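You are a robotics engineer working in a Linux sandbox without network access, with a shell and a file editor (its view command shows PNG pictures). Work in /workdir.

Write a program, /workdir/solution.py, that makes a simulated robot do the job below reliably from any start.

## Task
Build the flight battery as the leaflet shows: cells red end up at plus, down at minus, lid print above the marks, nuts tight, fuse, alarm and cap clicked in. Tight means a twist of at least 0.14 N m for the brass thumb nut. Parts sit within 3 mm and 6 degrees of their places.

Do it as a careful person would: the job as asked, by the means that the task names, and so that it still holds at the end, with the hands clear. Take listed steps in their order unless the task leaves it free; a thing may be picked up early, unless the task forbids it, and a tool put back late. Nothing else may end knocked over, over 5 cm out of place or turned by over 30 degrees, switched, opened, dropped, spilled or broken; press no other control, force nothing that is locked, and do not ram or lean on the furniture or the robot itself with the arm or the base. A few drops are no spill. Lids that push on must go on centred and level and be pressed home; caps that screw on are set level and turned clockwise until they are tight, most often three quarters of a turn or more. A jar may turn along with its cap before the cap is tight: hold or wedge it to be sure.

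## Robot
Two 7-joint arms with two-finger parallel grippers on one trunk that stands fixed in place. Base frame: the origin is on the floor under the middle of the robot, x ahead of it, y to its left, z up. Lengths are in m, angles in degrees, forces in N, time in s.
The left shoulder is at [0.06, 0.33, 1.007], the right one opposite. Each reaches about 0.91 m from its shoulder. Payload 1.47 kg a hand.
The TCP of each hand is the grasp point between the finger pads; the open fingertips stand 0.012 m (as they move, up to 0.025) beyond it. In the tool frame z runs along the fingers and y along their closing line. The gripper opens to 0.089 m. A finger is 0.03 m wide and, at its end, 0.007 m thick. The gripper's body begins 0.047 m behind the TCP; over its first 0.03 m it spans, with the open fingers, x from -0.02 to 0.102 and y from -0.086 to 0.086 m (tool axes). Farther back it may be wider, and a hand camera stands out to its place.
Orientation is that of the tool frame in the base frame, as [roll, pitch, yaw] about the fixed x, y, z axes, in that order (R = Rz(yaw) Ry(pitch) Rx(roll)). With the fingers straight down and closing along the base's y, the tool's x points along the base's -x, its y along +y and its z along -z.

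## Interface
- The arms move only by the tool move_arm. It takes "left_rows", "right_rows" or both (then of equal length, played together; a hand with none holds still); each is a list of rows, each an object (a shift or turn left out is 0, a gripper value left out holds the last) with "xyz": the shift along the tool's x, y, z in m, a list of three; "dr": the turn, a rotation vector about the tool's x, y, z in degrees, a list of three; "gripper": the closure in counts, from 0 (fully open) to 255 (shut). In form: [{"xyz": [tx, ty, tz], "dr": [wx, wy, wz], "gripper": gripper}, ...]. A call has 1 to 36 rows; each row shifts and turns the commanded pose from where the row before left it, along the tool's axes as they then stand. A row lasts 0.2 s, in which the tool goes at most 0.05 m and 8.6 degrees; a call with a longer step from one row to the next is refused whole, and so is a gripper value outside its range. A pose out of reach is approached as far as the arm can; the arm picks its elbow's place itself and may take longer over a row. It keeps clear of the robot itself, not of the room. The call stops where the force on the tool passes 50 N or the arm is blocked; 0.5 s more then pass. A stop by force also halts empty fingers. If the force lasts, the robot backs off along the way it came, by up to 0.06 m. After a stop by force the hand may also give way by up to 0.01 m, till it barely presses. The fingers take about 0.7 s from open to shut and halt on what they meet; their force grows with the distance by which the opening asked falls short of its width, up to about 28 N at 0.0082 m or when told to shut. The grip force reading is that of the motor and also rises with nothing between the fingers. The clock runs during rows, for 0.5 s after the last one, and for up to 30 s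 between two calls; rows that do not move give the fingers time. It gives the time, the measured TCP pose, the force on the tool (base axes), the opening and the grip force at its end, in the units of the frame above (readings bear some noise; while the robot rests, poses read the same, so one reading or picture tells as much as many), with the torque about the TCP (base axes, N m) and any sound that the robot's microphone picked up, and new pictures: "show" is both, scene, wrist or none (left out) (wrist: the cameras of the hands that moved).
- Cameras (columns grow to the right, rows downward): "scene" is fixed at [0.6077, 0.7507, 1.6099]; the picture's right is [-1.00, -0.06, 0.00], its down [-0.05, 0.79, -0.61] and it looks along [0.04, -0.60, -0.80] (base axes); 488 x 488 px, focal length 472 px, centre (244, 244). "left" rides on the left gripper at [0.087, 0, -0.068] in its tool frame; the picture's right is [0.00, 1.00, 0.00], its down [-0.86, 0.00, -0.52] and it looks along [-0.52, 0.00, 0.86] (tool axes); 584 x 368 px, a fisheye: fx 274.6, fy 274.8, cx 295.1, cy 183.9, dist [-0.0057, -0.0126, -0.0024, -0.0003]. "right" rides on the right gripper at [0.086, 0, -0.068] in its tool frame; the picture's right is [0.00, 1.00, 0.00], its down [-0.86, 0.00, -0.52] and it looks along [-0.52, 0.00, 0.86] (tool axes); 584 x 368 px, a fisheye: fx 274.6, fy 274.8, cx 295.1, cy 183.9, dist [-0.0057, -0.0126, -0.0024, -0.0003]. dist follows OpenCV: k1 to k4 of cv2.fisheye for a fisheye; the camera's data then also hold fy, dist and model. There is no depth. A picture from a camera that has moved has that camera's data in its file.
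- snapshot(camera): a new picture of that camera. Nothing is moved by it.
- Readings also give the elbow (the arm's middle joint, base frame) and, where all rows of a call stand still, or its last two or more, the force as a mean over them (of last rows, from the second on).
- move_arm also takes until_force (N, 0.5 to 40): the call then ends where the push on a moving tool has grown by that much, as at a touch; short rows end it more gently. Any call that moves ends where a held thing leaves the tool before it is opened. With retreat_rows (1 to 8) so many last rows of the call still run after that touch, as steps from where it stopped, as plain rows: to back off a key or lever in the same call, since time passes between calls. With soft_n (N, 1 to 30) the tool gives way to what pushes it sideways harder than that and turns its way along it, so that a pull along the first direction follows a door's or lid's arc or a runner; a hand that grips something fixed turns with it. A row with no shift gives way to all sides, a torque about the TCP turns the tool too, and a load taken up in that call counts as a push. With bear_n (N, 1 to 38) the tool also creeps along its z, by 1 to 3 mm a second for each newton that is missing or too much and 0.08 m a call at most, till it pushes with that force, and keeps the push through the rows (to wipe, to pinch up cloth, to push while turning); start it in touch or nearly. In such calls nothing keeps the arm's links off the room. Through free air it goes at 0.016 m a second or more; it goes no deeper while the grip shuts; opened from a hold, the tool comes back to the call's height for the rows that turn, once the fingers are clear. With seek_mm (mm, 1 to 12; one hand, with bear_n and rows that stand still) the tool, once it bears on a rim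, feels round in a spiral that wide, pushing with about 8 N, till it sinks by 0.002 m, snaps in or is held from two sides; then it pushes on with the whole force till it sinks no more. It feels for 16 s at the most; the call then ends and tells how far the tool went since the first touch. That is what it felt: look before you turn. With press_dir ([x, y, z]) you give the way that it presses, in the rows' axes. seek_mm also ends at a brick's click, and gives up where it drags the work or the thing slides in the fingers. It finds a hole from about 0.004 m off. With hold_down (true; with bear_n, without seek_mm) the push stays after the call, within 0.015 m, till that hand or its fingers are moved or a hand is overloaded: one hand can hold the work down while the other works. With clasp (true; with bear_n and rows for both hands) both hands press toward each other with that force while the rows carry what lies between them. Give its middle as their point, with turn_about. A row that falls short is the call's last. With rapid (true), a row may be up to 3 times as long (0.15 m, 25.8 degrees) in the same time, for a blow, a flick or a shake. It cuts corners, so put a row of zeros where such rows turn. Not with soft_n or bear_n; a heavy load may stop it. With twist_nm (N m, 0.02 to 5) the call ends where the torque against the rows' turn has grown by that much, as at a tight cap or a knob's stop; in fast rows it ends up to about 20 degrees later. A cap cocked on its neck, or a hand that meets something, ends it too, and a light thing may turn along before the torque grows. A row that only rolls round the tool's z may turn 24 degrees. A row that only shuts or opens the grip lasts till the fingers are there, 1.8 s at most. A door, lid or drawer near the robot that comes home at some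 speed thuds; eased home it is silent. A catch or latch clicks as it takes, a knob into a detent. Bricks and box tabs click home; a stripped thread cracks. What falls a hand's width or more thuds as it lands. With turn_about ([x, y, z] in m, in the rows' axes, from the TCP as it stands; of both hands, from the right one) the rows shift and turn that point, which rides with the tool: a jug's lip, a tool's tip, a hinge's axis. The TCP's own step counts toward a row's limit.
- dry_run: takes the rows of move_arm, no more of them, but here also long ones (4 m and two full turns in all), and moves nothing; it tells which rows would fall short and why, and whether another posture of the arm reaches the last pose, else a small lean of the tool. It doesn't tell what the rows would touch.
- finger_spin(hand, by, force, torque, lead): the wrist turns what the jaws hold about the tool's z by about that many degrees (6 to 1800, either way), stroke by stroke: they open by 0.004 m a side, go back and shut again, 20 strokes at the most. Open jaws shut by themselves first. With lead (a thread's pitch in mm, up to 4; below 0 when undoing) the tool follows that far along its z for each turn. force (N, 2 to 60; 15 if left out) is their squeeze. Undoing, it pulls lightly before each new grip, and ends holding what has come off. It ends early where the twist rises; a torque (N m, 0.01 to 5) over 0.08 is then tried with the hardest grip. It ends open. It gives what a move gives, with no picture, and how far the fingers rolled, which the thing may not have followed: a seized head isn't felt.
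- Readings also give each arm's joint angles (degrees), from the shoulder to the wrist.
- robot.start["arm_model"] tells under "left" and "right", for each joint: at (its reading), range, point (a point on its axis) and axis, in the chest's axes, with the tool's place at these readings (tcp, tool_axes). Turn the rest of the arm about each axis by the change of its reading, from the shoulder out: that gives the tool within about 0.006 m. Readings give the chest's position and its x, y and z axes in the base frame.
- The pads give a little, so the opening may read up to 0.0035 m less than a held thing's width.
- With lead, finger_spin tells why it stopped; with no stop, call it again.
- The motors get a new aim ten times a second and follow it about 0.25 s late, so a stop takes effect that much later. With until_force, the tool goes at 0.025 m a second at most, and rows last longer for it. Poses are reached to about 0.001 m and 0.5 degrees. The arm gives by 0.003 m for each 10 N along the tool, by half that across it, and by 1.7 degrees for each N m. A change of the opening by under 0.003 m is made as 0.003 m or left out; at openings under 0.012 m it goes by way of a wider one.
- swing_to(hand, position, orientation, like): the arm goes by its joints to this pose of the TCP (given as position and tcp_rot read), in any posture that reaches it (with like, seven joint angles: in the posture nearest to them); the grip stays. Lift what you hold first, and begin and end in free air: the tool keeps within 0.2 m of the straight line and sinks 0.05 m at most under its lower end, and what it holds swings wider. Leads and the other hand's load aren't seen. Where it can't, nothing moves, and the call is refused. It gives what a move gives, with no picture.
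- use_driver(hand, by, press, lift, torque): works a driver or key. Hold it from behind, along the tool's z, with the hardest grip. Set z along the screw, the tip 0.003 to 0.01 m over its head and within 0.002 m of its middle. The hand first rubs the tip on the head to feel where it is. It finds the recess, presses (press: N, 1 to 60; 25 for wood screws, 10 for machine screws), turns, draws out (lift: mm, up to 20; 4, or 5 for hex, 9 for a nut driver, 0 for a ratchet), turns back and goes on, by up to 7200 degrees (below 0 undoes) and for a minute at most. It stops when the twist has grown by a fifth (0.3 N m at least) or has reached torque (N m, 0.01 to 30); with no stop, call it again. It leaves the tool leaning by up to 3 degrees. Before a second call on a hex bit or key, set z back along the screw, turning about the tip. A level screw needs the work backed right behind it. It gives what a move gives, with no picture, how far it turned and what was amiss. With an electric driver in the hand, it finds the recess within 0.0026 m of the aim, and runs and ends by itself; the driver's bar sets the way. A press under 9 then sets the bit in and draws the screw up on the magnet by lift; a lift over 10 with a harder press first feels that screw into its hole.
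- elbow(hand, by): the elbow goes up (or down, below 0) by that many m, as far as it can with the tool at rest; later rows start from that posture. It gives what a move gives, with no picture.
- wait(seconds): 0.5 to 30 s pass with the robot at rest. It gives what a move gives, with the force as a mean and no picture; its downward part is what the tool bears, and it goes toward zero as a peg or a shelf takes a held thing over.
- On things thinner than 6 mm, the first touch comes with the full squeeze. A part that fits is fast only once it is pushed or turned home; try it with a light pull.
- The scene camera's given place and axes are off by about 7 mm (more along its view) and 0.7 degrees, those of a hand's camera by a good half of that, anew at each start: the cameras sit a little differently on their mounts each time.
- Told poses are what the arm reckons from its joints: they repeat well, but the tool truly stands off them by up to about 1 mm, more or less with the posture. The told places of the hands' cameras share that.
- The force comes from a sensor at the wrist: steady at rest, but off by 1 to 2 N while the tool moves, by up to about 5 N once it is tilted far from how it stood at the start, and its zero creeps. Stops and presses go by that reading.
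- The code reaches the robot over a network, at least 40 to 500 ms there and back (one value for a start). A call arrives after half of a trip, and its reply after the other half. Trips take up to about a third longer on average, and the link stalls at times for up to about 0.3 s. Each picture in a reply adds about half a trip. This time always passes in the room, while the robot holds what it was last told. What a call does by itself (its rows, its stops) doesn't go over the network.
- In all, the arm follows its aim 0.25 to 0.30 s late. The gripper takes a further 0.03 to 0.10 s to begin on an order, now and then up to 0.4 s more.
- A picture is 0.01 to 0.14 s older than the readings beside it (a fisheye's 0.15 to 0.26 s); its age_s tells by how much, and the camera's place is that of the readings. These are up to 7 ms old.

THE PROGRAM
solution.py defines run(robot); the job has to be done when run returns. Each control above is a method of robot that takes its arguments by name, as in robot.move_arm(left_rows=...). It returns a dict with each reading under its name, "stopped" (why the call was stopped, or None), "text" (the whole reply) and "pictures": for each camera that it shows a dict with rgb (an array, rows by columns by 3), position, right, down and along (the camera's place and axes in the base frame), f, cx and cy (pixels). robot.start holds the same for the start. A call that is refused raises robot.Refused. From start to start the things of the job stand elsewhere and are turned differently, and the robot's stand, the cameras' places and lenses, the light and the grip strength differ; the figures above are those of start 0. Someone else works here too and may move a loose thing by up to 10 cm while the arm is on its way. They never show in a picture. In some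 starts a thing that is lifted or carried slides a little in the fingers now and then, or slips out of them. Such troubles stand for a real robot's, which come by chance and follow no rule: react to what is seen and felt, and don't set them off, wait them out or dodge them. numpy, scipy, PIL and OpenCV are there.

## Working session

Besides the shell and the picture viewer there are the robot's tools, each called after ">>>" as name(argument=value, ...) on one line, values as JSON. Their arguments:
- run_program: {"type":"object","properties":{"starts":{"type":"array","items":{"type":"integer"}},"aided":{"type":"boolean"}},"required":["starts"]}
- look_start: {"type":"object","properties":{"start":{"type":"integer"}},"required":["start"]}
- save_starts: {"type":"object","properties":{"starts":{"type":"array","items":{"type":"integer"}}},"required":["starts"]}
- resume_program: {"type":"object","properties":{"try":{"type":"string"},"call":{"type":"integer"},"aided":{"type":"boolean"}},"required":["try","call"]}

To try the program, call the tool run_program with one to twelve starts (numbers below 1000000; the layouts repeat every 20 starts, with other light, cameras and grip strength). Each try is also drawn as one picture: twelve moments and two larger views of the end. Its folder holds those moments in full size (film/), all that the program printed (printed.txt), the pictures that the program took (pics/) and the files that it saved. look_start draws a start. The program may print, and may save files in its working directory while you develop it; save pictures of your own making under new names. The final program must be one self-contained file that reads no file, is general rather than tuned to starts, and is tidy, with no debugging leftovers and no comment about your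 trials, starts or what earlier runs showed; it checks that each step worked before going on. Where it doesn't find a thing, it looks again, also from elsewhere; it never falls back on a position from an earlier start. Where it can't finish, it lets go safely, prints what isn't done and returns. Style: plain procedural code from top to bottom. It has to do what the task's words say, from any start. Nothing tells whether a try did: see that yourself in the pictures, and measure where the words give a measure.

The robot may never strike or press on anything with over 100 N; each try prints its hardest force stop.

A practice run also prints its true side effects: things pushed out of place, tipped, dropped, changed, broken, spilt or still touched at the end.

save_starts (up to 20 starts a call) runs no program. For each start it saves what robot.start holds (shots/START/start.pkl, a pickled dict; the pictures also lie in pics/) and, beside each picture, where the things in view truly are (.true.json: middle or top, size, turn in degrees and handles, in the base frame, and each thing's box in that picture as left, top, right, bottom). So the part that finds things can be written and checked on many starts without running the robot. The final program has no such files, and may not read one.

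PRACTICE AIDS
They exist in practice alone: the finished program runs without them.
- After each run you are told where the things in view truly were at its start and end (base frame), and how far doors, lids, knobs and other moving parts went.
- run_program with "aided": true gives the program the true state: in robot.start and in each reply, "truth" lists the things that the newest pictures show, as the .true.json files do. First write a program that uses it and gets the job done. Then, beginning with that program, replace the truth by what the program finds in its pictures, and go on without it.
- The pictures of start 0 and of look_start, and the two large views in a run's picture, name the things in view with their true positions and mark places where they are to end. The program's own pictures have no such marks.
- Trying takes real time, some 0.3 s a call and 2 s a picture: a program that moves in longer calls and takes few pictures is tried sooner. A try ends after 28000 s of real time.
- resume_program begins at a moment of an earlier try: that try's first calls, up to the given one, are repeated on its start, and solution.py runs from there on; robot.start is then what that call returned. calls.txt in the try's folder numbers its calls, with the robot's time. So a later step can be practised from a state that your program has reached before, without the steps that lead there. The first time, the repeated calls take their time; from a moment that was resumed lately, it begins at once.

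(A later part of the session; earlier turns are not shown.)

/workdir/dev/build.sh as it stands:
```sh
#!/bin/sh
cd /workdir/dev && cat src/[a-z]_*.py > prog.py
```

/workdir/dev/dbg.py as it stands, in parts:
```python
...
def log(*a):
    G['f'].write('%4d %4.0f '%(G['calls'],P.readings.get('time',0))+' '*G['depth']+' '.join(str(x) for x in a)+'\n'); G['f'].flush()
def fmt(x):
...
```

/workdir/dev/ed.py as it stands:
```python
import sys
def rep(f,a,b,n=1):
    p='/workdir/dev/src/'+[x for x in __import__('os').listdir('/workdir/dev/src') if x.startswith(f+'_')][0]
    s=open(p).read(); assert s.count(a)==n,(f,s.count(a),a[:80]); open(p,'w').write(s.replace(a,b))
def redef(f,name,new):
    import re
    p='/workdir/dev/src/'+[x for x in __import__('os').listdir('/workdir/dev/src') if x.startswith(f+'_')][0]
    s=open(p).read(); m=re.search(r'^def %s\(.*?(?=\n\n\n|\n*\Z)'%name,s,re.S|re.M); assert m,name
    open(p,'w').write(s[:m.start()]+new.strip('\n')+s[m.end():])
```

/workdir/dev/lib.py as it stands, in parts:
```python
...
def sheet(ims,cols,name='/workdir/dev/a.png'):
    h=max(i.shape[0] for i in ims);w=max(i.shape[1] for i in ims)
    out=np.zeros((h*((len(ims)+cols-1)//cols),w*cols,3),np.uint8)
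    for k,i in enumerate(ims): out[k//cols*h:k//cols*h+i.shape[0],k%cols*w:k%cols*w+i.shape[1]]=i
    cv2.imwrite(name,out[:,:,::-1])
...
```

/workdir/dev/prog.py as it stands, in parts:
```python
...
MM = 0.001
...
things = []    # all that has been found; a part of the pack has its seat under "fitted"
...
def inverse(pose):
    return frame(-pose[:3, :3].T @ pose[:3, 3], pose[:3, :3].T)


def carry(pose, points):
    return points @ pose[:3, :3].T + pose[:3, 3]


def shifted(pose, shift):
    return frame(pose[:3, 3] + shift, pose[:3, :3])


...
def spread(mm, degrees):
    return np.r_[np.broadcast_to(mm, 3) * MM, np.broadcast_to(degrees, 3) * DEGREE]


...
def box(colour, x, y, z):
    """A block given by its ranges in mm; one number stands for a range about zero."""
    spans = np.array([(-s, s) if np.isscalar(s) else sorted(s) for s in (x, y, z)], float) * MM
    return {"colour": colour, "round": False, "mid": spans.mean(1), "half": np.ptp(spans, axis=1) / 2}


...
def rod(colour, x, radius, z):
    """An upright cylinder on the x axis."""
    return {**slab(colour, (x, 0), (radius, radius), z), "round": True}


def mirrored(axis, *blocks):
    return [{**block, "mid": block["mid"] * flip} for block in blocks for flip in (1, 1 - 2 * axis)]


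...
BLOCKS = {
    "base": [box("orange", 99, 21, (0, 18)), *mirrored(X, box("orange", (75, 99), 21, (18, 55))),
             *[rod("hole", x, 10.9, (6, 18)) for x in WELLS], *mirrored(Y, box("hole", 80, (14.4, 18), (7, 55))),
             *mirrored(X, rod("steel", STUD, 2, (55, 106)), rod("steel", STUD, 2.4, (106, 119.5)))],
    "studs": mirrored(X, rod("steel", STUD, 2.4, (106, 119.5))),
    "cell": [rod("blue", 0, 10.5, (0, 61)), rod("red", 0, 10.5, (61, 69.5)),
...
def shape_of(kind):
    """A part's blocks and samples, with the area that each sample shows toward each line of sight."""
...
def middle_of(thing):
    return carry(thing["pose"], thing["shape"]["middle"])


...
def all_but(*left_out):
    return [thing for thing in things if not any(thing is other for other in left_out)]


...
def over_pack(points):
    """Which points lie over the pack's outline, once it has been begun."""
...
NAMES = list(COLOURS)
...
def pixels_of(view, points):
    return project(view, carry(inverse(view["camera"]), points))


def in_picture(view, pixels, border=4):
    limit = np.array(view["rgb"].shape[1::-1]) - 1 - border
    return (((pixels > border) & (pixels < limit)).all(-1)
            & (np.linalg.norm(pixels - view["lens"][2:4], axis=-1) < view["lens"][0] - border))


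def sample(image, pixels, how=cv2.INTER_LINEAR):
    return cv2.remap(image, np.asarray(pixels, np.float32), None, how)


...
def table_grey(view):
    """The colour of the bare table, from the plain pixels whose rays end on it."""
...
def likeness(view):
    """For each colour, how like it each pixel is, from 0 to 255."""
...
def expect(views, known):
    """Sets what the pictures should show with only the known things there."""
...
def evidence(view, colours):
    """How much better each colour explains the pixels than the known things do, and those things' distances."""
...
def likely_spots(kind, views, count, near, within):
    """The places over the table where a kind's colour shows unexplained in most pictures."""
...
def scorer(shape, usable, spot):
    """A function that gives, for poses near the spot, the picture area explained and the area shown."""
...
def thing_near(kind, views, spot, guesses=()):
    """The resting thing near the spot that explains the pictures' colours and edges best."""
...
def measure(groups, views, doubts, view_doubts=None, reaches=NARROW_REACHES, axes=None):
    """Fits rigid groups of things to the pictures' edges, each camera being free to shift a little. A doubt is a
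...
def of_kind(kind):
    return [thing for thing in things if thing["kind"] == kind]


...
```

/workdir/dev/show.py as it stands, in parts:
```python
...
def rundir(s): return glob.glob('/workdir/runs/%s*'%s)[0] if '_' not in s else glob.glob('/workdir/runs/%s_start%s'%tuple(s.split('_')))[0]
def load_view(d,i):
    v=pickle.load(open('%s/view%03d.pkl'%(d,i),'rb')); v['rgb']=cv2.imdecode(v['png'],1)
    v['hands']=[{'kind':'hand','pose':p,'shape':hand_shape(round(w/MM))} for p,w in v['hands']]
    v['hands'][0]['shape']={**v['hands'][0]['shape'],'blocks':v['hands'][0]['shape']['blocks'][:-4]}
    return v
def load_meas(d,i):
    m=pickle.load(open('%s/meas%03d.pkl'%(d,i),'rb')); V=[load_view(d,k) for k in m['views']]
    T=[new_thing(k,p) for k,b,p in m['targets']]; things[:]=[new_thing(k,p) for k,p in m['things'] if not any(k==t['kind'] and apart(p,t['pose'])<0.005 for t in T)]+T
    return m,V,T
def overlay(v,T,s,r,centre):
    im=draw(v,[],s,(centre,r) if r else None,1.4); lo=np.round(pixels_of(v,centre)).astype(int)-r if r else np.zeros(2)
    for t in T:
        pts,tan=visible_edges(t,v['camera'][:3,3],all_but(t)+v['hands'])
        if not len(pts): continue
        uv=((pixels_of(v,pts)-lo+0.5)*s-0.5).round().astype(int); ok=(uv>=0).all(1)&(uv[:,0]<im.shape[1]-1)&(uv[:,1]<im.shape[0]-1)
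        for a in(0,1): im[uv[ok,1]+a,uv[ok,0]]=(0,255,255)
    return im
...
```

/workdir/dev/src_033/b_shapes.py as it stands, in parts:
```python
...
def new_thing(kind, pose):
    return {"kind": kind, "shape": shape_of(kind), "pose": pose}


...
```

```bash
cd /workdir/dev; awk '$1+0>=1700 && $1+0<=1790' ../runs/037_start608/log.txt | grep "alarm\|views" | sed -E 's/ +/ /g' | cut -c1-200 | head -24; awk '$1+0<=56' ../runs/037_start608/log.txt | grep "views" | tr '\n' ' ' | sed -E 's/ +/ /g'; awk '$1+0>=1290 && $1+0<=1335' ../runs/037_start608/log.txt | grep "views" | tr '\n' ' '| sed -E 's/ +/ /g'; ls ../runs/037_start608/film | head -3
```

```text
1701 2775 views [(392, 'r')]
1702 2778 < search(alarm [0.7, 0.0] 1) = alarm[569. -55.8 755.2] up[ 0.96 0.03 -0.28] yaw-94.8 m0.26 f0.43 
1702 2778 > advance(seat(alarm [ 0. 0. 20.]))
1702 2778 > inspect(alarm[569. -55.8 755.2] up[ 0.96 0.03 -0.28] yaw-94.8 m0.26 f0.43)
1706 2787 views [(393, 'r')]
1712 2799 views [(394, 'r')]
1718 2812 views [(395, 'r')]
1718 2812 < search(alarm [0.569, -0.0558, 0.7552] 0.1400) = alarm[649.7 -86.5 765.1] up[-0.01 0. 1. ] yaw76.7 m0.50 f0.56 
1722 2818 views [(396, 'r')]
1726 2824 views [(397, 'r')]
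1729 2828 views [(398, 'r')]
1729 2828 < plan_transfer(alarm[649.4 -86.6 765.4] up[-0.01 0.02 1. ] yaw77.2 m0.26 f0.43 arr [0.0, 0.0] [0.0, 0.0, 0.036]) = plan(right c0.5 Y place lean 0 open 29/29) 3s
1729 2828 > pick(alarm[649.4 -86.6 765.4] up[-0.01 0.02 1. ] yaw77.2 m0.26 f0.43 plan(right c0.5 Y place lean 0 open 29/29))
1729 2828 > grasp(alarm[649.4 -86.6 765.4] up[-0.01 0.02 1. ] yaw77.2 m0.26 f0.43 plan(right c0.5 Y place lean 0 open 29/29))
1734 2839 views [(399, 'r')]
1734 2839 measure#264 grasp alarm 151/218 d[-0.72 -1.48 2.57] r[-1.1 -0.4 0.2]
1734 2839 measure#265 grasp alarm 612/950 d[-0.38 -0.2 0.85] r[-0.2 -0.4 0.1]
1741 2850 > insert(plan(right c0.5 Y place lean 0 open 29/29) seat(alarm [ 0. 0. 20.]) P[-0. 0. 20.] z[-0. 0. 1.] x[-1. -0. 0.])
1741 2850 > offer(right seat(alarm [ 0. 0. 20.]) P[-0. 0. 20.] z[-0. 0. 1.] x[-1. -0. 0.])
1744 2853 views [(400, 'r')]
1744 2853 > watch(right seat(alarm [ 0. 0. 20.]) P[-0. 0. 20.] z[-0. 0. 1.] x[-1. -0. 0.])
1745 2859 > align([right,left] seat(alarm [ 0. 0. 20.]) P[-0. 0. 20.] z[-0. 0. 1.] x[-1. -0. 0.] 0.0230)
1749 2861 views [(401, 'r'), (402, 'l')]
1749 2861 measure#267 measure_held alarm 187/279 d[0.54 1.42 3.89] r[-0.2 0.1 0.1]; lid 402/459 d[0.53 0.29 0.12] r[ 0. -0.1 -0. ]
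 9 14 views [(1, 'l')] 12 16 views [(2, 'l')] 15 18 views [(3, 'l')] 19 23 views [(4, 'r')] 22 25 views [(5, 'r')] 25 28 views [(6, 'r')] 30 33 views [(7, 'l')] 33 37 views [(8, 'l')] 36 41 views [(9, 'l')] 39 44 views [(10, 'l')] 44 50 views [(11, 'r')] 47 53 views [(12, 'r')] 50 56 views [(13, 'r')] 53 60 views [(14, 'r')] 1293 2177 views [(291, 'l')] 1296 2180 views [(292, 'l')] 1299 2184 views [(293, 'l')] 1302 2187 views [(294, 'l')] 1307 2194 views [(295, 'r')] 1310 2198 views [(296, 'r')] 1313 2201 views [(297, 'r')] 1316 2205 views [(298, 'r')] 1321 2216 views [(299, 'r')] 1326 2226 views [(300, 'r')] 1331 2237 views [(301, 'r')] 00_0s.png
01_91s.png
02_147s.png
```

View /workdir/runs/037_start608/film.png

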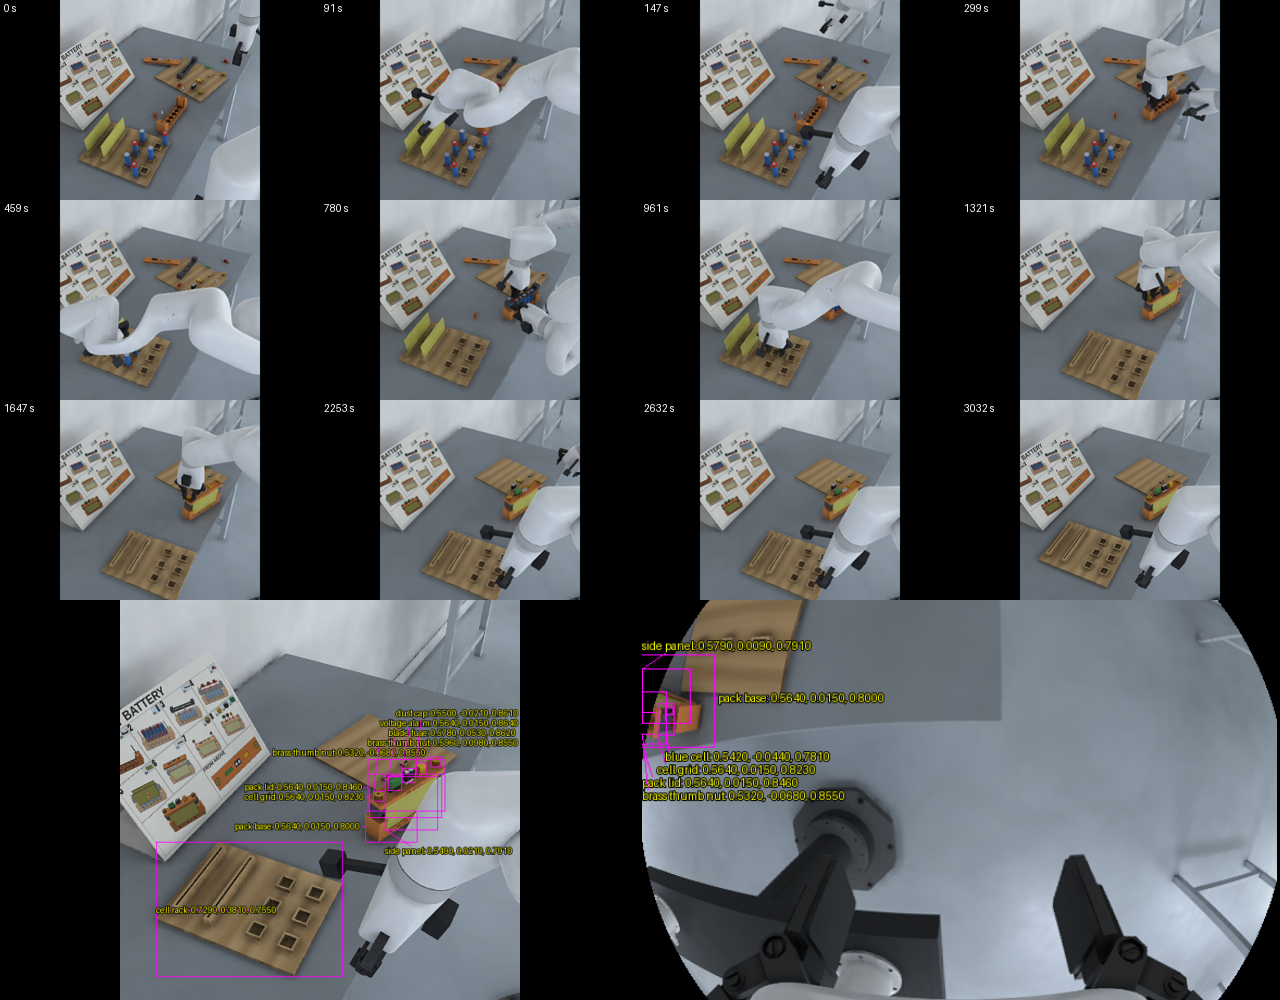

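```bash
cd /workdir/dev; python3 show.py 037_608 4 42 m265 v12:fuse v13:fuse 2>&1 | tail -3; sed -n '/"alarm"/,+4p' src/b_shapes.py | head -30; grep -n "KEY_COLOURS" src/b_shapes.py
```

```text
    c=min(of_kind(k),key=lambda t:np.linalg.norm(pixels_of(v,middle_of(t))-(292,184))) if k else None
      ~~~^^^^^^^^^^^^^^^^^^^^^^^^^^^^^^^^^^^^^^^^^^^^^^^^^^^^^^^^^^^^^^^^^^^^^^^^^^^^^
ValueError: min() iterable argument is empty
SOCKETS = {"fuse": -41.1, "alarm": 0, "cap": 39}
BLOCKS = {
    "base": [box("orange", 99, 21, (0, 18)), *mirrored(X, box("orange", (75, 99), 21, (18, 55))),
             *[rod("hole", x, 10.9, (6, 18)) for x in WELLS], *mirrored(Y, box("hole", 80, (14.4, 18), (7, 55))),
             *mirrored(X, rod("steel", STUD, 2, (55, 106)), rod("steel", STUD, 2.4, (106, 119.5)))],
              (("fuse", "black", (15.7, 4), (13, 1)), ("alarm", "white", (12, 5.9), (8.8, 2.4)),
               ("cap", "yellow", (10, 6), (7.3, 3))) for colour, half in ((outer, rim), ("hole", slot))]],
    "nut": [rod("brass", 0, 10, (4.5, 15)), rod("brass", 0, 6.3, (0, 4.5)), rod("hole", 0, 2.6, (0, 15))],
    "fuse": [box("green", 14.5, 4, (0, 20)), *mirrored(X, box("steel", (4.4, 12.5), 0.5, (-7.2, 0)))],
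    "alarm": [box("black", 11.8, 6.8, (0, 19.6)), box("white", 8.6, 2, (-6.2, 0)),
42:KEY_COLOURS = {"link": "red"}  # what shows a part from afar, where that isn't its first block
```

View /workdir/dev/a.png

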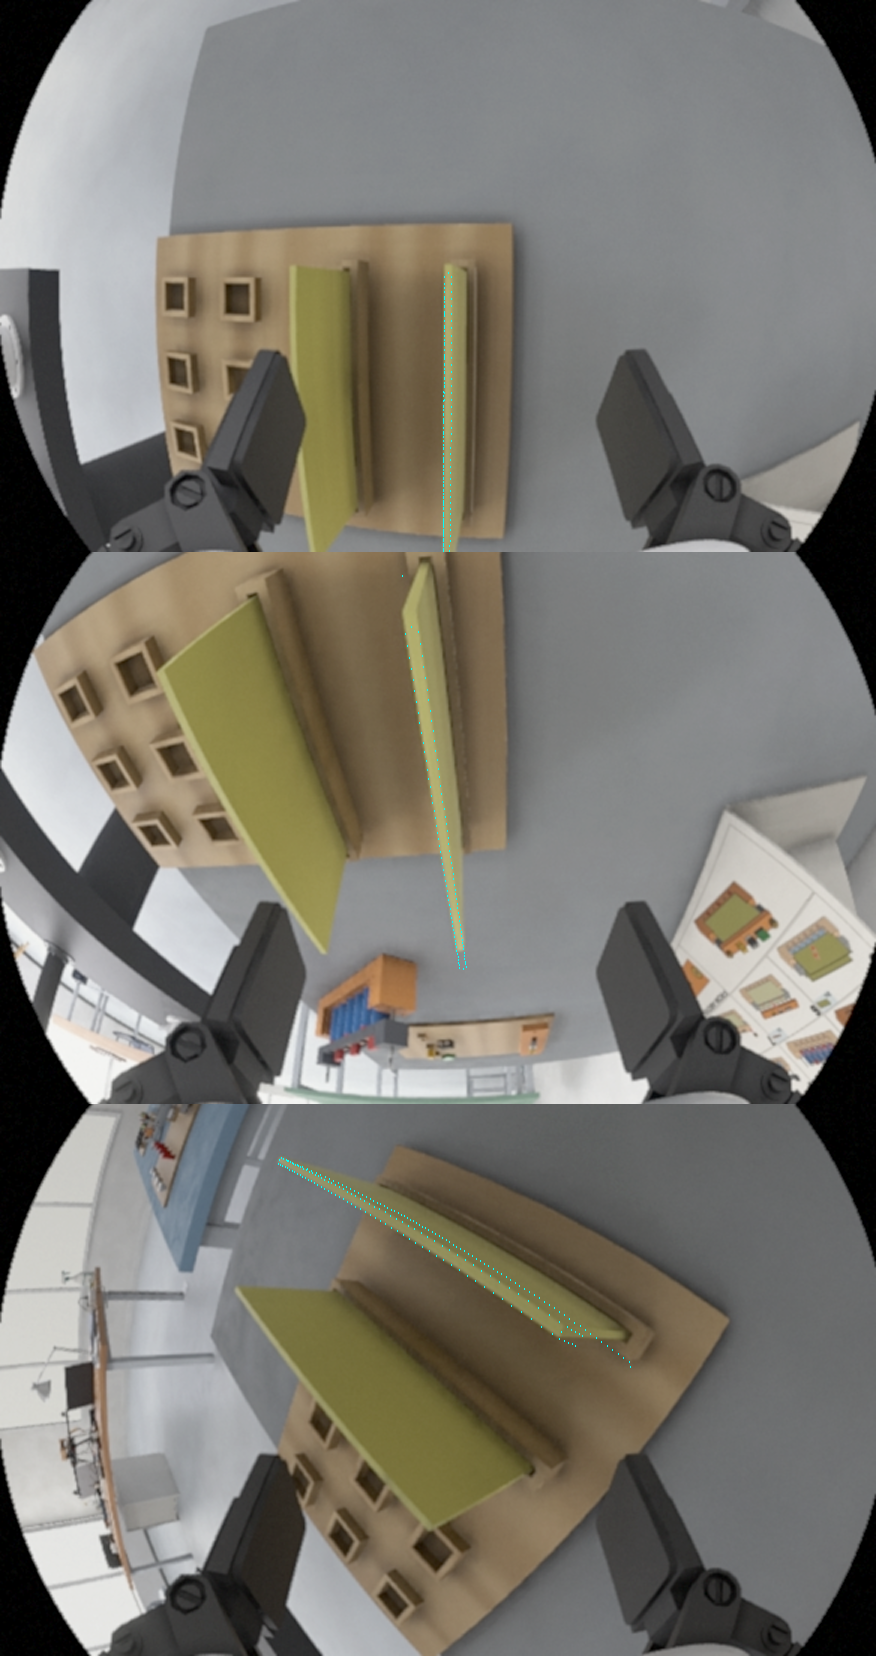

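```bash
cd /workdir/dev; cat > t45.py <<'EOF'
from show import *
import dbg, prog as P
d=rundir('037_608'); spot=np.array([0.6492,-0.0868,0.766]); ims=[]
for i in (12,13,14,396,397,398):
    v=load_view(d,i); things[:]=[new_thing(*x) for x in v['things'] if x[0]!='alarm']; expect([v],things)
    u=pixels_of(v,spot).round().astype(int); r=22 if i<100 else 36
    if not in_picture(v,u,r): print(i,'out'); continue
    g=table_grey(v); (gain,),_=evidence(v,['black'])
    c=v['rgb'][u[1]-r:u[1]+r,u[0]-r:u[0]+r]; G=np.dstack([np.clip(127+127*gain[u[1]-r:u[1]+r,u[0]-r:u[0]+r],0,255).astype(np.uint8)]*3)
    print(i,'grey',g,'centre',(v['rgb'][u[1]-2:u[1]+3,u[0]-2:u[0]+3].reshape(-1,3).mean(0)/g).round(2))
    ims.append(np.vstack([cv2.resize(x,(200,200),interpolation=cv2.INTER_NEAREST) for x in(c,G)]))
cv2.imwrite('a.png',np.hstack(ims)[...,::-1])
EOF
python3 t45.py; sed -n '/^    "alarm"/,+2p' src/b_shapes.py
```

```text
12 grey [ 95.  98. 102.] centre [0.28 0.24 0.21]
13 grey [93. 95. 99.] centre [0.27 0.25 0.23]
14 grey [89. 91. 95.] centre [1.39 1.35 1.31]
396 grey [83. 84. 87.] centre [0.41 0.37 0.32]
397 grey [93. 93. 95.] centre [0.24 0.21 0.17]
398 grey [84. 86. 89.] centre [1.5  1.47 1.43]
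    "alarm": [box("black", 11.8, 6.8, (0, 19.6)), box("white", 8.6, 2, (-6.2, 0)),
              *mirrored(X, rod("white", 5.8, 4.3, (19.6, 21.4)))],
    "cap": [box("yellow", 9.3, 5, (0, 16)), box("yellow", 6.8, 2.4, (-7, 0))],
```

View /workdir/dev/a.png

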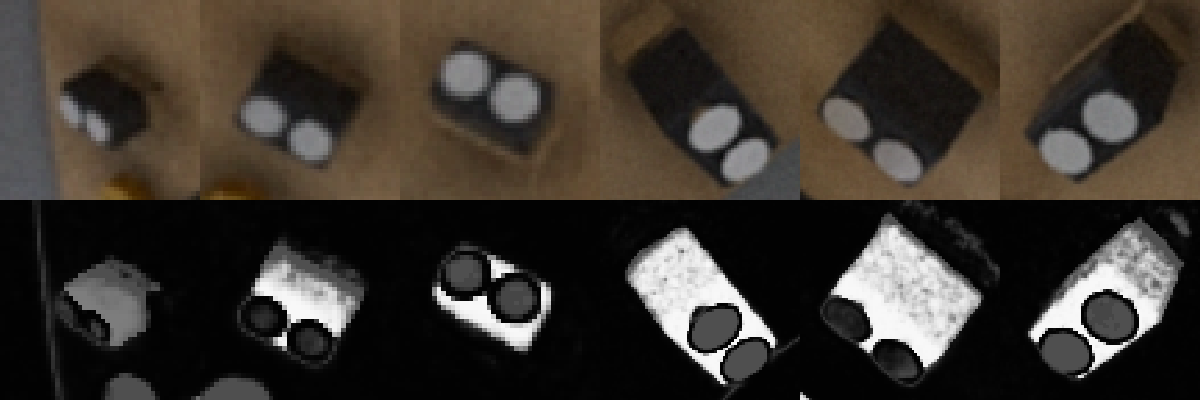

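```bash
cd /workdir/dev; cat > t46.py <<'EOF'
from show import *
import dbg, prog as P
d=rundir('037_608'); V=[load_view(d,i) for i in (396,397,398)]
things[:]=[new_thing(*x) for x in V[-1]['things']]; t,=of_kind('alarm'); things[:]=all_but(t); expect(V,things)
tray,=of_kind('tray'); print(dbg.fmt(tray),carry(inverse(tray['pose']),middle_of(t))*1000); print([ (b['mid']*1000,b['half']*1000,b['colour']) for b in tray['shape']['blocks'][3:5]])
sc=scorer(t['shape'],V,middle_of(t)); res=[]
for dz in (-4,-2,0,2,4,6,8):
    f=new_thing('alarm',shifted(t['pose'],dz*MM*Z)); (g,c),=measure([[f]],V,[spread(3,8)],reaches=(4,3,2,1.5)); e,s=sc(f['pose'][None]); print(dz,dbg.fmt(f),g,c,e/s); res.append((g/c,dz,f))
f=max(res)[2]
lib.sheet([overlay(v,[f],5,40,middle_of(f)) for v in V],3)
for v in V: print(v['id'],[ (c,round(float(sample(g,pixels_of(v,carry(f['pose'],np.array([[[0.0058,0,0.0214]]]))))[0,0]),2)) for c,g in zip(('black','white'),evidence(v,['black','white'])[0])])
EOF
python3 t46.py; grep -h "search(alarm.*0.0\] 1) = alarm" ../runs/03[47]_*/log.txt | awk '$1<60' | sed -E 's/.* = //' 
```

```text
tray[ 697.9 -174.2  748. ] up[ 0. -0.  1.] yaw-102.8 [-74.83 -66.48  25.15]
[(array([  0., -68.,  12.]), array([11.6,  7.6,  4. ]), 'wood'), (array([  0., -68.,  12.]), array([7.5, 3.5, 4. ]), 'hole')]
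-4 alarm[649.5 -86.4 762.4] up[ 0.02 -0.01  1.  ] yaw76.7 312.0 737.0 [0.41]
-2 alarm[649.3 -86.7 764.5] up[-0.01  0.02  1.  ] yaw77.0 432.0 735.0 [0.55]
0 alarm[649.4 -86.6 765.4] up[-0.01  0.02  1.  ] yaw77.2 482.0 734.0 [0.58]
2 alarm[649.4 -86.6 765.7] up[-0.01  0.01  1.  ] yaw77.0 464.0 734.0 [0.58]
4 alarm[649.1 -86.6 768.1] up[-0. -0.  1.] yaw76.9 287.0 764.0 [0.39]
6 alarm[649.3 -86.6 771. ] up[-0.02  0.    1.  ] yaw76.3 217.0 769.0 [0.14]
8 alarm[649.3 -86.6 773.5] up[-0.01  0.01  1.  ] yaw76.6 198.0 769.0 [-0.05]
396 [('black', -0.38), ('white', 0.95)]
397 [('black', -0.76), ('white', 0.87)]
398 [('black', -0.38), ('white', 0.95)]
alarm[ 559.9 -155.9  751.9] up[-0.35 -0.9   0.26] yaw130.1 m0.44 f0.78 
alarm[ 654.3 -126.2  750.4] up[ 0.41 -0.91 -0.01] yaw-73.4 m0.61 f0.77 
alarm[ 648.2 -147.1  751.3] up[-0.01  0.89  0.46] yaw-23.0 m0.58 f0.78 
alarm[ 522.8 -203.9  755.1] up[-0.35 -0.79  0.49] yaw-93.7 m0.67 f0.61 
alarm[ 611.8 -137.5  755.3] up[-0.    1.    0.02] yaw90.0 m0.61 f0.89 
alarm[ 711.6 -248.4  754.4] up[0.   0.99 0.16] yaw-5.9 m0.50 f0.81 
alarm[ 647.2 -233.8  754.6] up[ 0.04 -1.   -0.04] yaw15.7 m0.49 f0.74 
alarm[ 701.5 -195.   754.3] up[ 0.03  1.   -0.03] yaw-102.7 m0.49 f0.83 
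alarm[ 675.4 -244.5  754.8] up[-0.04  1.   -0.06] yaw-160.0 m0.54 f0.79 
alarm[ 649.  -189.1  746.3] up[-0.    1.    0.04] yaw108.7 m0.67 f0.81 
alarm[ 682.2 -232.1  755.1] up[ 0.   -1.   -0.03] yaw-49.7 m0.61 f0.87 
alarm[629.4 -82.2 746.9] up[-0.04  1.   -0.  ] yaw-161.1 m0.58 f0.82 
alarm[ 631.3 -174.   746.9] up[0.04 1.   0.08] yaw5.9 m0.62 f0.82 
alarm[608.6 -94.2 748.1] up[ 0.03 -1.   -0.06] yaw80.6 m0.46 f0.84 
alarm[ 661.7 -121.   752. ] up[-0.03  0.86 -0.5 ] yaw179.1 m0.69 f0.67 
alarm[ 819.  -148.2  755.9] up[ 0.37 -0.04 -0.93] yaw168.9 m0.24 f0.50 
alarm[ 610.9 -114.3  754. ] up[ 0.01 -1.   -0.01] yaw-93.3 m0.62 f0.83 
alarm[665.6 -86.9 755.5] up[-0.05  1.    0.03] yaw-176.2 m0.48 f0.82 
alarm[ 677.8 -244.3  754.8] up[-0.05  1.    0.04] yaw-159.3 m0.45 f0.70 
```

View /workdir/dev/a.png

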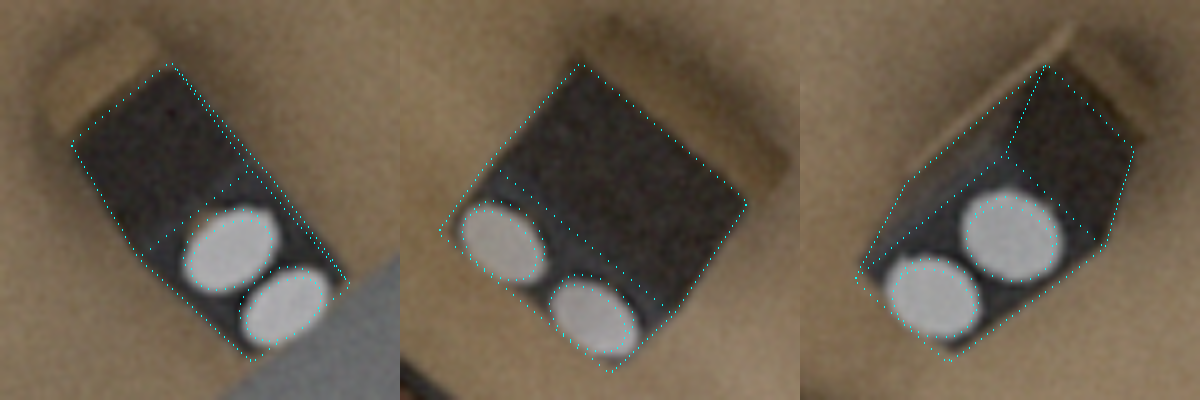

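```bash
cd /workdir/dev; grep -n "FRONT\b" src/a_geometry.py src/b_shapes.py; cat > t47.py <<'EOF'
from show import *
import dbg, prog as P
d=rundir('037_608'); spot=np.array([0.6492,-0.0868,0.766]); ims=[]
v=load_view(d,12); things[:]=[]; expect([v],things); u=pixels_of(v,spot).round().astype(int); print(u,dict(zip(NAMES,likeness(v)[:,u[1],u[0]].tolist())),v['label'][u[1]//2,u[0]//2],v['depth'][u[1]//2,u[0]//2])
for i in (297,298,299,300,301):
    v=load_view(d,i); things[:]=[new_thing(*x) for x in v['things'] if x[0]!='alarm']; expect([v],things)
    (gain,),_=evidence(v,['black']); G=np.dstack([np.clip(127+127*gain,0,255).astype(np.uint8)]*3)
    u=pixels_of(v,np.array([.567,-.06,.754])).round().astype(int); r=70; u=np.clip(u,r,(584-r,368-r))
    ims.append(np.vstack([cv2.resize(x[u[1]-r:u[1]+r,u[0]-r:u[0]+r],(240,240),interpolation=cv2.INTER_NEAREST) for x in(v['rgb'],G)]))
cv2.imwrite('a.png',np.hstack(ims)[...,::-1])
EOF
python3 t47.py; grep -h "search(tray" ../runs/037_start608/log.txt ../runs/0*_start[14]08/log.txt | cut -c1-150
```

```text
src/a_geometry.py:14:FRONT = 0.51   # the least x that is safely on it
[ 82 306] {'table': 0, 'wood': 0, 'orange': 0, 'red': 0, 'brass': 0, 'yellow': 0, 'lime': 0, 'green': 0, 'blue': 0, 'slate': 2, 'black': 8, 'steel': 0, 'white': 0} 10 0.10999338
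  54   62  < search(tray [0.7, -0.35] 0.3300) = tray[ 698.1 -174.3  748.1] up[ 0. -0.  1.] yaw-102.7 m0.76 f0.78 
  53   72  < search(tray [0.7, -0.35] 0.3300) = tray[ 697.5 -174.2  747.5] up[ 0. -0.  1.] yaw-102.7 m0.75 f0.81 
```

View /workdir/dev/a.png

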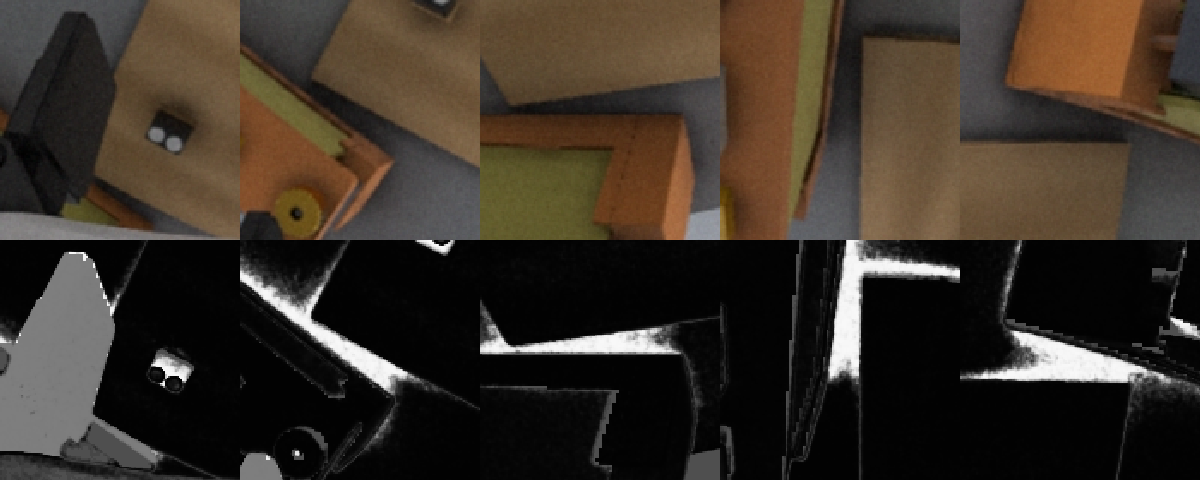

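```bash
cd /workdir/dev; sed -n 1,149p src/b_shapes.py; sed -n 1,40p src/a_geometry.py
```

```text
# ---------------------------------------------------------------- the parts
# Sizes are in mm. Each part's x runs along the pack, y across it and z up, as it is fitted.
# The base's marks face -y and begin with plus at -x.

WELLS = [-62.5 + 25 * k for k in range(6)]
WINDOWS = (-50, 0, 50)
STUD = 89
SOCKETS = {"fuse": -41.1, "alarm": 0, "cap": 39}
BLOCKS = {
    "base": [box("orange", 99, 21, (0, 18)), *mirrored(X, box("orange", (75, 99), 21, (18, 55))),
             *[rod("hole", x, 10.9, (6, 18)) for x in WELLS], *mirrored(Y, box("hole", 80, (14.4, 18), (7, 55))),
             *mirrored(X, rod("steel", STUD, 2, (55, 106)), rod("steel", STUD, 2.4, (106, 119.5)))],
    "studs": mirrored(X, rod("steel", STUD, 2.4, (106, 119.5))),
    "cell": [rod("blue", 0, 10.5, (0, 61)), rod("red", 0, 10.5, (61, 69.5)),
             rod("steel", 0, 4.5, (69, 70)), rod("steel", 0, 9, (0, 0.5))],
    "grid": [box("slate", 77, 14, (0, 10)), *mirrored(X, box("slate", (77, 99), 14, (0, 25))),
             *[slab("hole", (x, 0), (21.5, 7.5), (0, 10)) for x in WINDOWS],
             *mirrored(X, rod("hole", STUD, 2.7, (0, 25)))],
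    "link": [box("orange", 21, 7, (0, 1.2)), box("red", 9, 2.8, (1.2, 16))],
    "panel": [box("lime", 79, 1.5, (0, 89))],
    "lid": [box("orange", 99, 21, (0, 12)), *mirrored(X, rod("hole", STUD, 2.7, (0, 12))),
            *[slab(colour, (SOCKETS[plug], 0), half, (12, 20)) for plug, outer, rim, slot in
              (("fuse", "black", (15.7, 4), (13, 1)), ("alarm", "white", (12, 5.9), (8.8, 2.4)),
               ("cap", "yellow", (10, 6), (7.3, 3))) for colour, half in ((outer, rim), ("hole", slot))]],
    "nut": [rod("brass", 0, 10, (4.5, 15)), rod("brass", 0, 6.3, (0, 4.5)), rod("hole", 0, 2.6, (0, 15))],
    "fuse": [box("green", 14.5, 4, (0, 20)), *mirrored(X, box("steel", (4.4, 12.5), 0.5, (-7.2, 0)))],
    "alarm": [box("black", 11.8, 6.8, (0, 19.6)), box("white", 8.6, 2, (-6.2, 0)),
              *mirrored(X, rod("white", 5.8, 4.3, (19.6, 21.4)))],
    "cap": [box("yellow", 9.3, 5, (0, 16)), box("yellow", 6.8, 2.4, (-7, 0))],
    "tray": [box("wood", 125, 145, (0, 8)),
             *[slab(colour, (x, -68), (a - wall, b - wall), (8, 16))
               for x, a, b in ((75, 17.6, 5.4), (0, 11.6, 7.6), (-75, 13.3, 7))
               for colour, wall in (("wood", 0), ("hole", 4.1))]],
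    "rack": [box("wood", 110, 145, (0, 8)),
             *[slab(colour, middle, (half, half), (8, 18)) for middle in product((-60, 0, 60), (-110, -45))
               for colour, half in (("wood", 15.6), ("hole", 11.9))],
             *[slab(colour, (0, y), half, (8, 20)) for y in (46.5, 118)
               for colour, half in (("wood", (86, 7.4)), ("hole", (80.5, 2.2)))]],
    "leaflet": [box("white", 8, 222, (0, 310))],  # with a margin all round
}
BOARDS = ("tray", "rack")
KEY_COLOURS = {"link": "red"}  # what shows a part from afar, where that isn't its first block
AXES = np.r_[np.eye(3), -np.eye(3)]
# What may point up as a part rests, where that isn't just any axis.
RESTS = {"link": unit(np.array([Z, -Z, (0, 1, -0.28), (0, -1, -0.28)])),
         **dict.fromkeys(("cell", "nut"), np.r_[[Z, -Z], outwards(1, 0.02)])}


def tip_at(width):
    """How far the fingertips stand beyond the TCP at an opening."""
    return np.sqrt(0.055 ** 2 - (width / 2 - 0.0089) ** 2) - 0.031


def finger_blocks(width):
    pad, tip = width / 2 / MM + 0.15, tip_at(width) / MM
    return mirrored(Y, box("black", (-15.5, 12.2), (pad, pad + 1.6), (tip - 38, tip)),
                    box("black", 15, (pad + 1.6, pad + 6.9), (tip - 39, tip - 1.2)),
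                    box("black", 7, (pad + 6.9, pad + 13.8), (tip - 39, tip - 10.3)))


def hand_blocks(width):
    """The gripper with its linkage and camera, in the tool frame."""
    pad, tip = width / 2 / MM, tip_at(width) / MM
    linkage = mirrored(Y, box("black", 17, (pad + 1, pad + 19), (tip - 50, tip - 33)),
                       box("black", 17, (pad / 2, pad + 34), (tip - 62, tip - 44)),
                       box("black", 17, (pad / 4, min(pad + 50, 87)), (-85, tip - 54)))
    return finger_blocks(width) + linkage + [
        box("black", (-24, 30), 54, (-100, -47)), box("black", 40, 54, (-165, -100)),
        box("black", (-63, -30), 30, (-122, -78)), box("black", (30, 90), 18, (-130, -90)),
        box("black", (70, 118), 24, (-102, -56))]


def body_of(blocks, spacing):
    edges = edge_samples(blocks, spacing)
    middle = (edges[0].min(0) + edges[0].max(0)) / 2
    corners = [block["mid"] + block["half"] * np.array(place) for block in blocks if block["colour"] != "hole"
               for place in ([out + end for out in outwards(1, 0.4) for end in (Z, -Z)] if block["round"]
                             else product((-1, 1), repeat=3))]
    return {"blocks": blocks, "spacing": spacing, "edges": edges, "middle": middle,
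            "corners": np.r_[corners, edges[0][::7]],
            "half": np.ptp(edges[0], axis=0) / 2, "radius": np.linalg.norm(edges[0] - middle, axis=1).max()}


@lru_cache(maxsize=None)
def hand_shape(width_mm):
    shape = body_of(hand_blocks(width_mm * MM), 12 * MM)
    return {**shape, "skin": np.r_[shape["corners"], shape["edges"][0]]}


def sphere_directions(count):
    heights = steps_across(1, 2 / count)
    angles, radii = np.arange(count) * np.pi * (3 - np.sqrt(5)), np.sqrt(1 - heights ** 2)
    return np.c_[radii * np.cos(angles), radii * np.sin(angles), heights]


SIGHTS = sphere_directions(120)


@lru_cache(maxsize=None)
def shape_of(kind):
    """A part's blocks and samples, with the area that each sample shows toward each line of sight."""
    blocks = BLOCKS[kind]
    size = np.sqrt(np.prod(np.sort(2 * blocks[0]["half"])[1:]))
    shape = body_of(blocks, np.clip(size / 30, 1 * MM, 3 * MM))
    points, normals, colours = surface_samples(blocks, min(size / 11, 12 * MM))
    areas = []
    for sight in SIGHTS:
        rays = points - shape["middle"] - sight
        free = cast(blocks, shape["middle"] + sight, unit(rays))[0] > np.linalg.norm(rays, axis=1) - MM
        areas.append(np.maximum(normals @ sight, 0) * free)
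    skin = np.r_[surface_samples(blocks, min(size / 8, 8 * MM))[0], edge_samples(blocks, 3 * MM)[0]]
    return {**shape, "points": points.astype(np.float32), "colours": colours, "skin": skin,
            "rests": RESTS.get(kind, AXES),
            "areas": np.array(areas, np.float32) / np.sum(areas, axis=1).mean()}


def new_thing(kind, pose):
    return {"kind": kind, "shape": shape_of(kind), "pose": pose}


def middle_of(thing):
    return carry(thing["pose"], thing["shape"]["middle"])


def is_small(thing):
    return thing["shape"]["radius"] < 0.06


def all_but(*left_out):
    return [thing for thing in things if not any(thing is other for other in left_out)]


def pack_parts():
    return [thing for thing in things if "fitted" in thing]


def stands_level(kind):
    return kind in (*BOARDS, "base") or kind.startswith("pack")


def over_pack(points):
    """Which points lie over the pack's outline, once it has been begun."""
    found = np.zeros(points.shape[:-1], bool)
    for base in pack_parts():
        if base["kind"] == "base":
            found |= (np.abs(carry(inverse(base["pose"]), points)[..., :2]) < (0.105, 0.028)).all(-1)
    return found


"""Builds the flight battery: finds each part with the hand cameras, then fits it."""
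from contextlib import suppress
from functools import lru_cache, partial
from itertools import product

import cv2
import numpy as np
from scipy import ndimage
from scipy.spatial.transform import Rotation

MM = 0.001
DEGREE = np.pi / 180
TABLE = 0.740  # its height
FRONT = 0.51   # the least x that is safely on it
X, Y, Z = np.eye(3)
HANDS = ("left", "right")
OTHER = {"left": "right", "right": "left"}

readings = {}  # the robot's latest readings
aims = {}      # each hand's commanded pose, where it is known better than from the readings
holding = {}   # for a hand that holds something: the thing, its pose in the tool frame and the grip
mounts = {}    # each camera's offset from its told place
whites = {}    # how each camera sees the table's grey
things = []    # all that has been found; a part of the pack has its seat under "fitted"
homes = {}     # where a board lay before it was slid
sounds = []    # what has been heard since a part was last taken
shunned = []   # the plans that have been tried in vain on the present part


class Setback(Exception):
    """A step that has not worked."""


def require(outcome, trouble):
    if not outcome:
        raise Setback(trouble)
    return outcome


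# ---------------------------------------------------------------- poses
```

```bash
cd /workdir/dev; cat > t48.py <<'EOF'
from show import *
import dbg, prog as P, re
cases=[]
for d in sorted(glob.glob('/workdir/runs/037_*')):
    ids=[int(m) for m in re.findall(r'measure#(\d+) grasp alarm',open(d+'/log.txt').read())]
    m,V,T=load_meas(d,ids[1]); cases.append((list(things),V,T[0]))
def test(a=11.8,b=6.8,top=19.6,r=4.3,x=5.8,h=21.4,ta=8.6,tb=2,lo=-6.2):
    BLOCKS['alarm']=[box("black", a, b, (0, top)), box("white", ta, tb, (lo, 0)),*mirrored(X, rod("white", x, r, (top, h)))]; shape_of.cache_clear(); sh=shape_of('alarm'); out=[]
    for th,V,t in cases:
        f={**t,'shape':sh}; things[:]=[o for o in th if o is not t]
        (g,c),=measure([[f]],V,[spread(2,3)],[spread(0.5,0.2)]*len(V),reaches=(3,2,1.5)); out.append(g/c)
    return np.mean(out)
print('base %.3f'%test())
for k,vs in dict(a=(11.2,11.5,12.1),b=(6.2,6.5,7.1),top=(18.6,19.1,20.1),r=(4.0,4.6,4.9),x=(5.5,6.1),h=(20.6,22,22.6),lo=(-5.6,-6.8),ta=(8.2,9),tb=(1.6,2.4)).items():
    print(k,[(v,round(test(**{k:v}),3)) for v in vs],flush=True)
EOF
timeout 550 python3 t48.py | sed 's/np.float64//g'
```

```text
base 0.733
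a [(11.2, (0.65)), (11.5, (0.719)), (12.1, (0.685))]
b [(6.2, (0.666)), (6.5, (0.713)), (7.1, (0.72))]
top [(18.6, (0.67)), (19.1, (0.731)), (20.1, (0.685))]
r [(4.0, (0.73)), (4.6, (0.745)), (4.9, (0.748))]
x [(5.5, (0.733)), (6.1, (0.735))]
h [(20.6, (0.697)), (22, (0.709)), (22.6, (0.685))]
lo [(-5.6, (0.724)), (-6.8, (0.718))]
ta [(8.2, (0.714)), (9, (0.718))]
tb [(1.6, (0.721)), (2.4, (0.719))]
```

```bash
cd /workdir/dev; cat > /tmp/e1.py <<'EOF'
from ed import *
rep('b','rod("white", 5.8, 4.3,','rod("white", 5.8, 4.8,')
EOF
PYTHONPATH=. python3 /tmp/e1.py; ./build.sh; cat > t49.py <<'EOF'
from show import *
import dbg, prog as P, re
sh=shape_of('alarm'); A0=sh['areas'].copy()
def setw(w):
    a=A0*np.where(sh['colours']=='white',w,1); sh['areas']=(a/a.sum(1).mean()).astype(np.float32)
def case(d,ids,later):
    V=[load_view(d,i) for i in ids]; st=load_view(d,later)['things']
    things[:]=[new_thing(*x) for x in st if x[0]!='alarm']
    if ids[0]>100:
        for t in things:
            if over_pack(middle_of(t)): t['fitted']=None
    expect(V,things); spots=likely_spots('alarm',V,4,np.array([.7,0]),1)
    for w in eval(sys.argv[1]):
        setw(w); print(d[-3:],ids[0],'w',w,' | '.join('%d,%d m%.2f f%.2f M%.2f'%(*(middle_of(f)[:2]*1000),f['match'],f['fit'],f['merit']) for f in [thing_near('alarm',V,s) for s in spots]),flush=True)
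d=rundir('037_608')
case(d,range(7,15),31); case(d,range(291,299),299); case(d,range(385,393),393)
for r in ('037_606','037_600','037_618','037_603','037_607','034_410','034_413','034_416'): case(rundir(r),range(7,15),15)
EOF
timeout 570 python3 t49.py "(1,3)"
```

```text
608 7 w 1 748,-182 m0.00 f0.44 M0.09 | 742,-283 m0.07 f0.40 M0.06 | 742,-275 m0.06 f0.39 M0.03 | 648,-86 m0.23 f0.73 M0.97
608 7 w 3 747,-189 m0.04 f0.52 M-0.28 | 746,-296 m0.01 f0.26 M-0.78 | 741,-273 m-0.03 f0.44 M0.06 | 648,-86 m0.43 f0.74 M1.20
608 291 w 1 568,-62 m0.31 f0.49 M0.24 | 585,-8 m0.20 f0.41 M0.05 | 648,-85 m0.22 f0.71 M0.90 | 598,20 m-0.08 f0.50 M0.11
608 291 w 3 565,-67 m0.13 f0.38 M0.02 | 586,-9 m0.09 f0.50 M0.11 | 648,-86 m0.40 f0.71 M1.15 | 598,21 m-0.08 f0.47 M0.11
608 385 w 1 568,-55 m0.27 f0.38 M0.12 | 584,-19 m0.08 f0.38 M-0.02 | 648,-85 m0.21 f0.73 M0.90 | 481,-277 m0.30 f0.39 M0.14
608 385 w 3 568,-56 m0.12 f0.41 M0.08 | 583,-18 m-0.04 f0.34 M-0.11 | 648,-85 m0.43 f0.75 M1.18 | 481,-278 m0.30 f0.44 M0.26
606 7 w 1 723,-130 m0.29 f0.48 M0.41 | 770,-139 m0.21 f0.52 M0.44 | 818,-148 m0.24 f0.43 M0.28 | 653,-279 m0.51 f0.72 M1.01
606 7 w 3 720,-130 m0.04 f0.36 M-0.07 | 770,-139 m-0.03 f0.51 M0.19 | 820,-148 m-0.07 f0.30 M-0.23 | 653,-279 m0.51 f0.72 M1.01
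600 7 w 1 682,-232 m0.58 f0.88 M1.48 | 739,-337 m0.07 f0.43 M0.12 | 738,-355 m0.24 f0.49 M-0.25 | 742,-237 m0.06 f0.45 M0.10
600 7 w 3 682,-232 m0.55 f0.83 M1.37 | 740,-328 m0.09 f0.51 M-0.72 | 737,-352 m0.17 f0.58 M-0.66 | 742,-233 m0.14 f0.59 M-0.57
618 7 w 1 762,-408 m0.33 f0.47 M0.24 | 772,-456 m0.60 f0.54 M0.28 | 677,-244 m0.43 f0.70 M1.01 | 753,-358 m0.20 f0.65 M-0.16
618 7 w 3 762,-407 m0.08 f0.45 M0.09 | 768,-441 m0.31 f0.40 M-0.03 | 677,-244 m0.35 f0.71 M0.95 | 753,-358 m0.13 f0.65 M-0.30
603 7 w 1 631,-173 m0.60 f0.80 M1.35 | 850,201 m-0.11 f0.26 M-0.67 | 796,-416 m0.02 f0.37 M-0.04 | 794,-391 m0.07 f0.53 M-0.78
603 7 w 3 631,-173 m0.43 f0.80 M1.16 | 849,197 m-0.09 f0.27 M-0.51 | 797,-418 m0.09 f0.53 M-0.51 | 792,-372 m-0.03 f0.58 M-0.26
607 7 w 1 610,-114 m0.61 f0.82 M1.53 | 742,-152 m0.07 f0.38 M-0.02 | 741,-151 m0.09 f0.36 M-0.05 | 745,-167 m0.02 f0.44 M0.09
607 7 w 3 610,-114 m0.54 f0.82 M1.45 | 740,-147 m-0.04 f0.43 M-0.41 | 741,-153 m0.18 f0.63 M-0.47 | 743,-169 m0.08 f0.42 M-0.46
410 7 w 1 654,-126 m0.60 f0.77 M1.47 | 717,-231 m0.14 f0.44 M-0.85 | 716,-188 m-0.03 f0.35 M-0.55 | 716,-197 m-0.02 f0.30 M-0.24
410 7 w 3 654,-126 m0.47 f0.78 M1.31 | 719,-233 m-0.15 f0.30 M-1.04 | 717,-192 m0.10 f0.30 M-0.90 | 715,-198 m0.05 f0.57 M-0.60
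413 7 w 1 522,-203 m0.64 f0.60 M0.77 | 522,-202 m0.65 f0.58 M0.70 | 517,-153 m0.64 f0.47 M0.42 | 681,-163 m0.62 f0.90 M1.57
413 7 w 3 522,-203 m0.47 f0.59 M0.59 | 522,-201 m0.47 f0.56 M0.49 | 521,-159 m0.64 f0.53 M0.36 | 681,-163 m0.63 f0.89 M1.56
416 7 w 1 758,-173 m0.50 f0.28 M-0.05 | 754,-189 m0.50 f0.27 M-0.13 | 647,-233 m0.49 f0.74 M1.13 | 734,-275 m0.07 f0.35 M-0.27
416 7 w 3 754,-172 m0.40 f0.34 M-0.15 | 751,-191 m0.37 f0.20 M-0.26 | 647,-233 m0.48 f0.72 M1.09 | 734,-274 m-0.04 f0.44 M0.04
```

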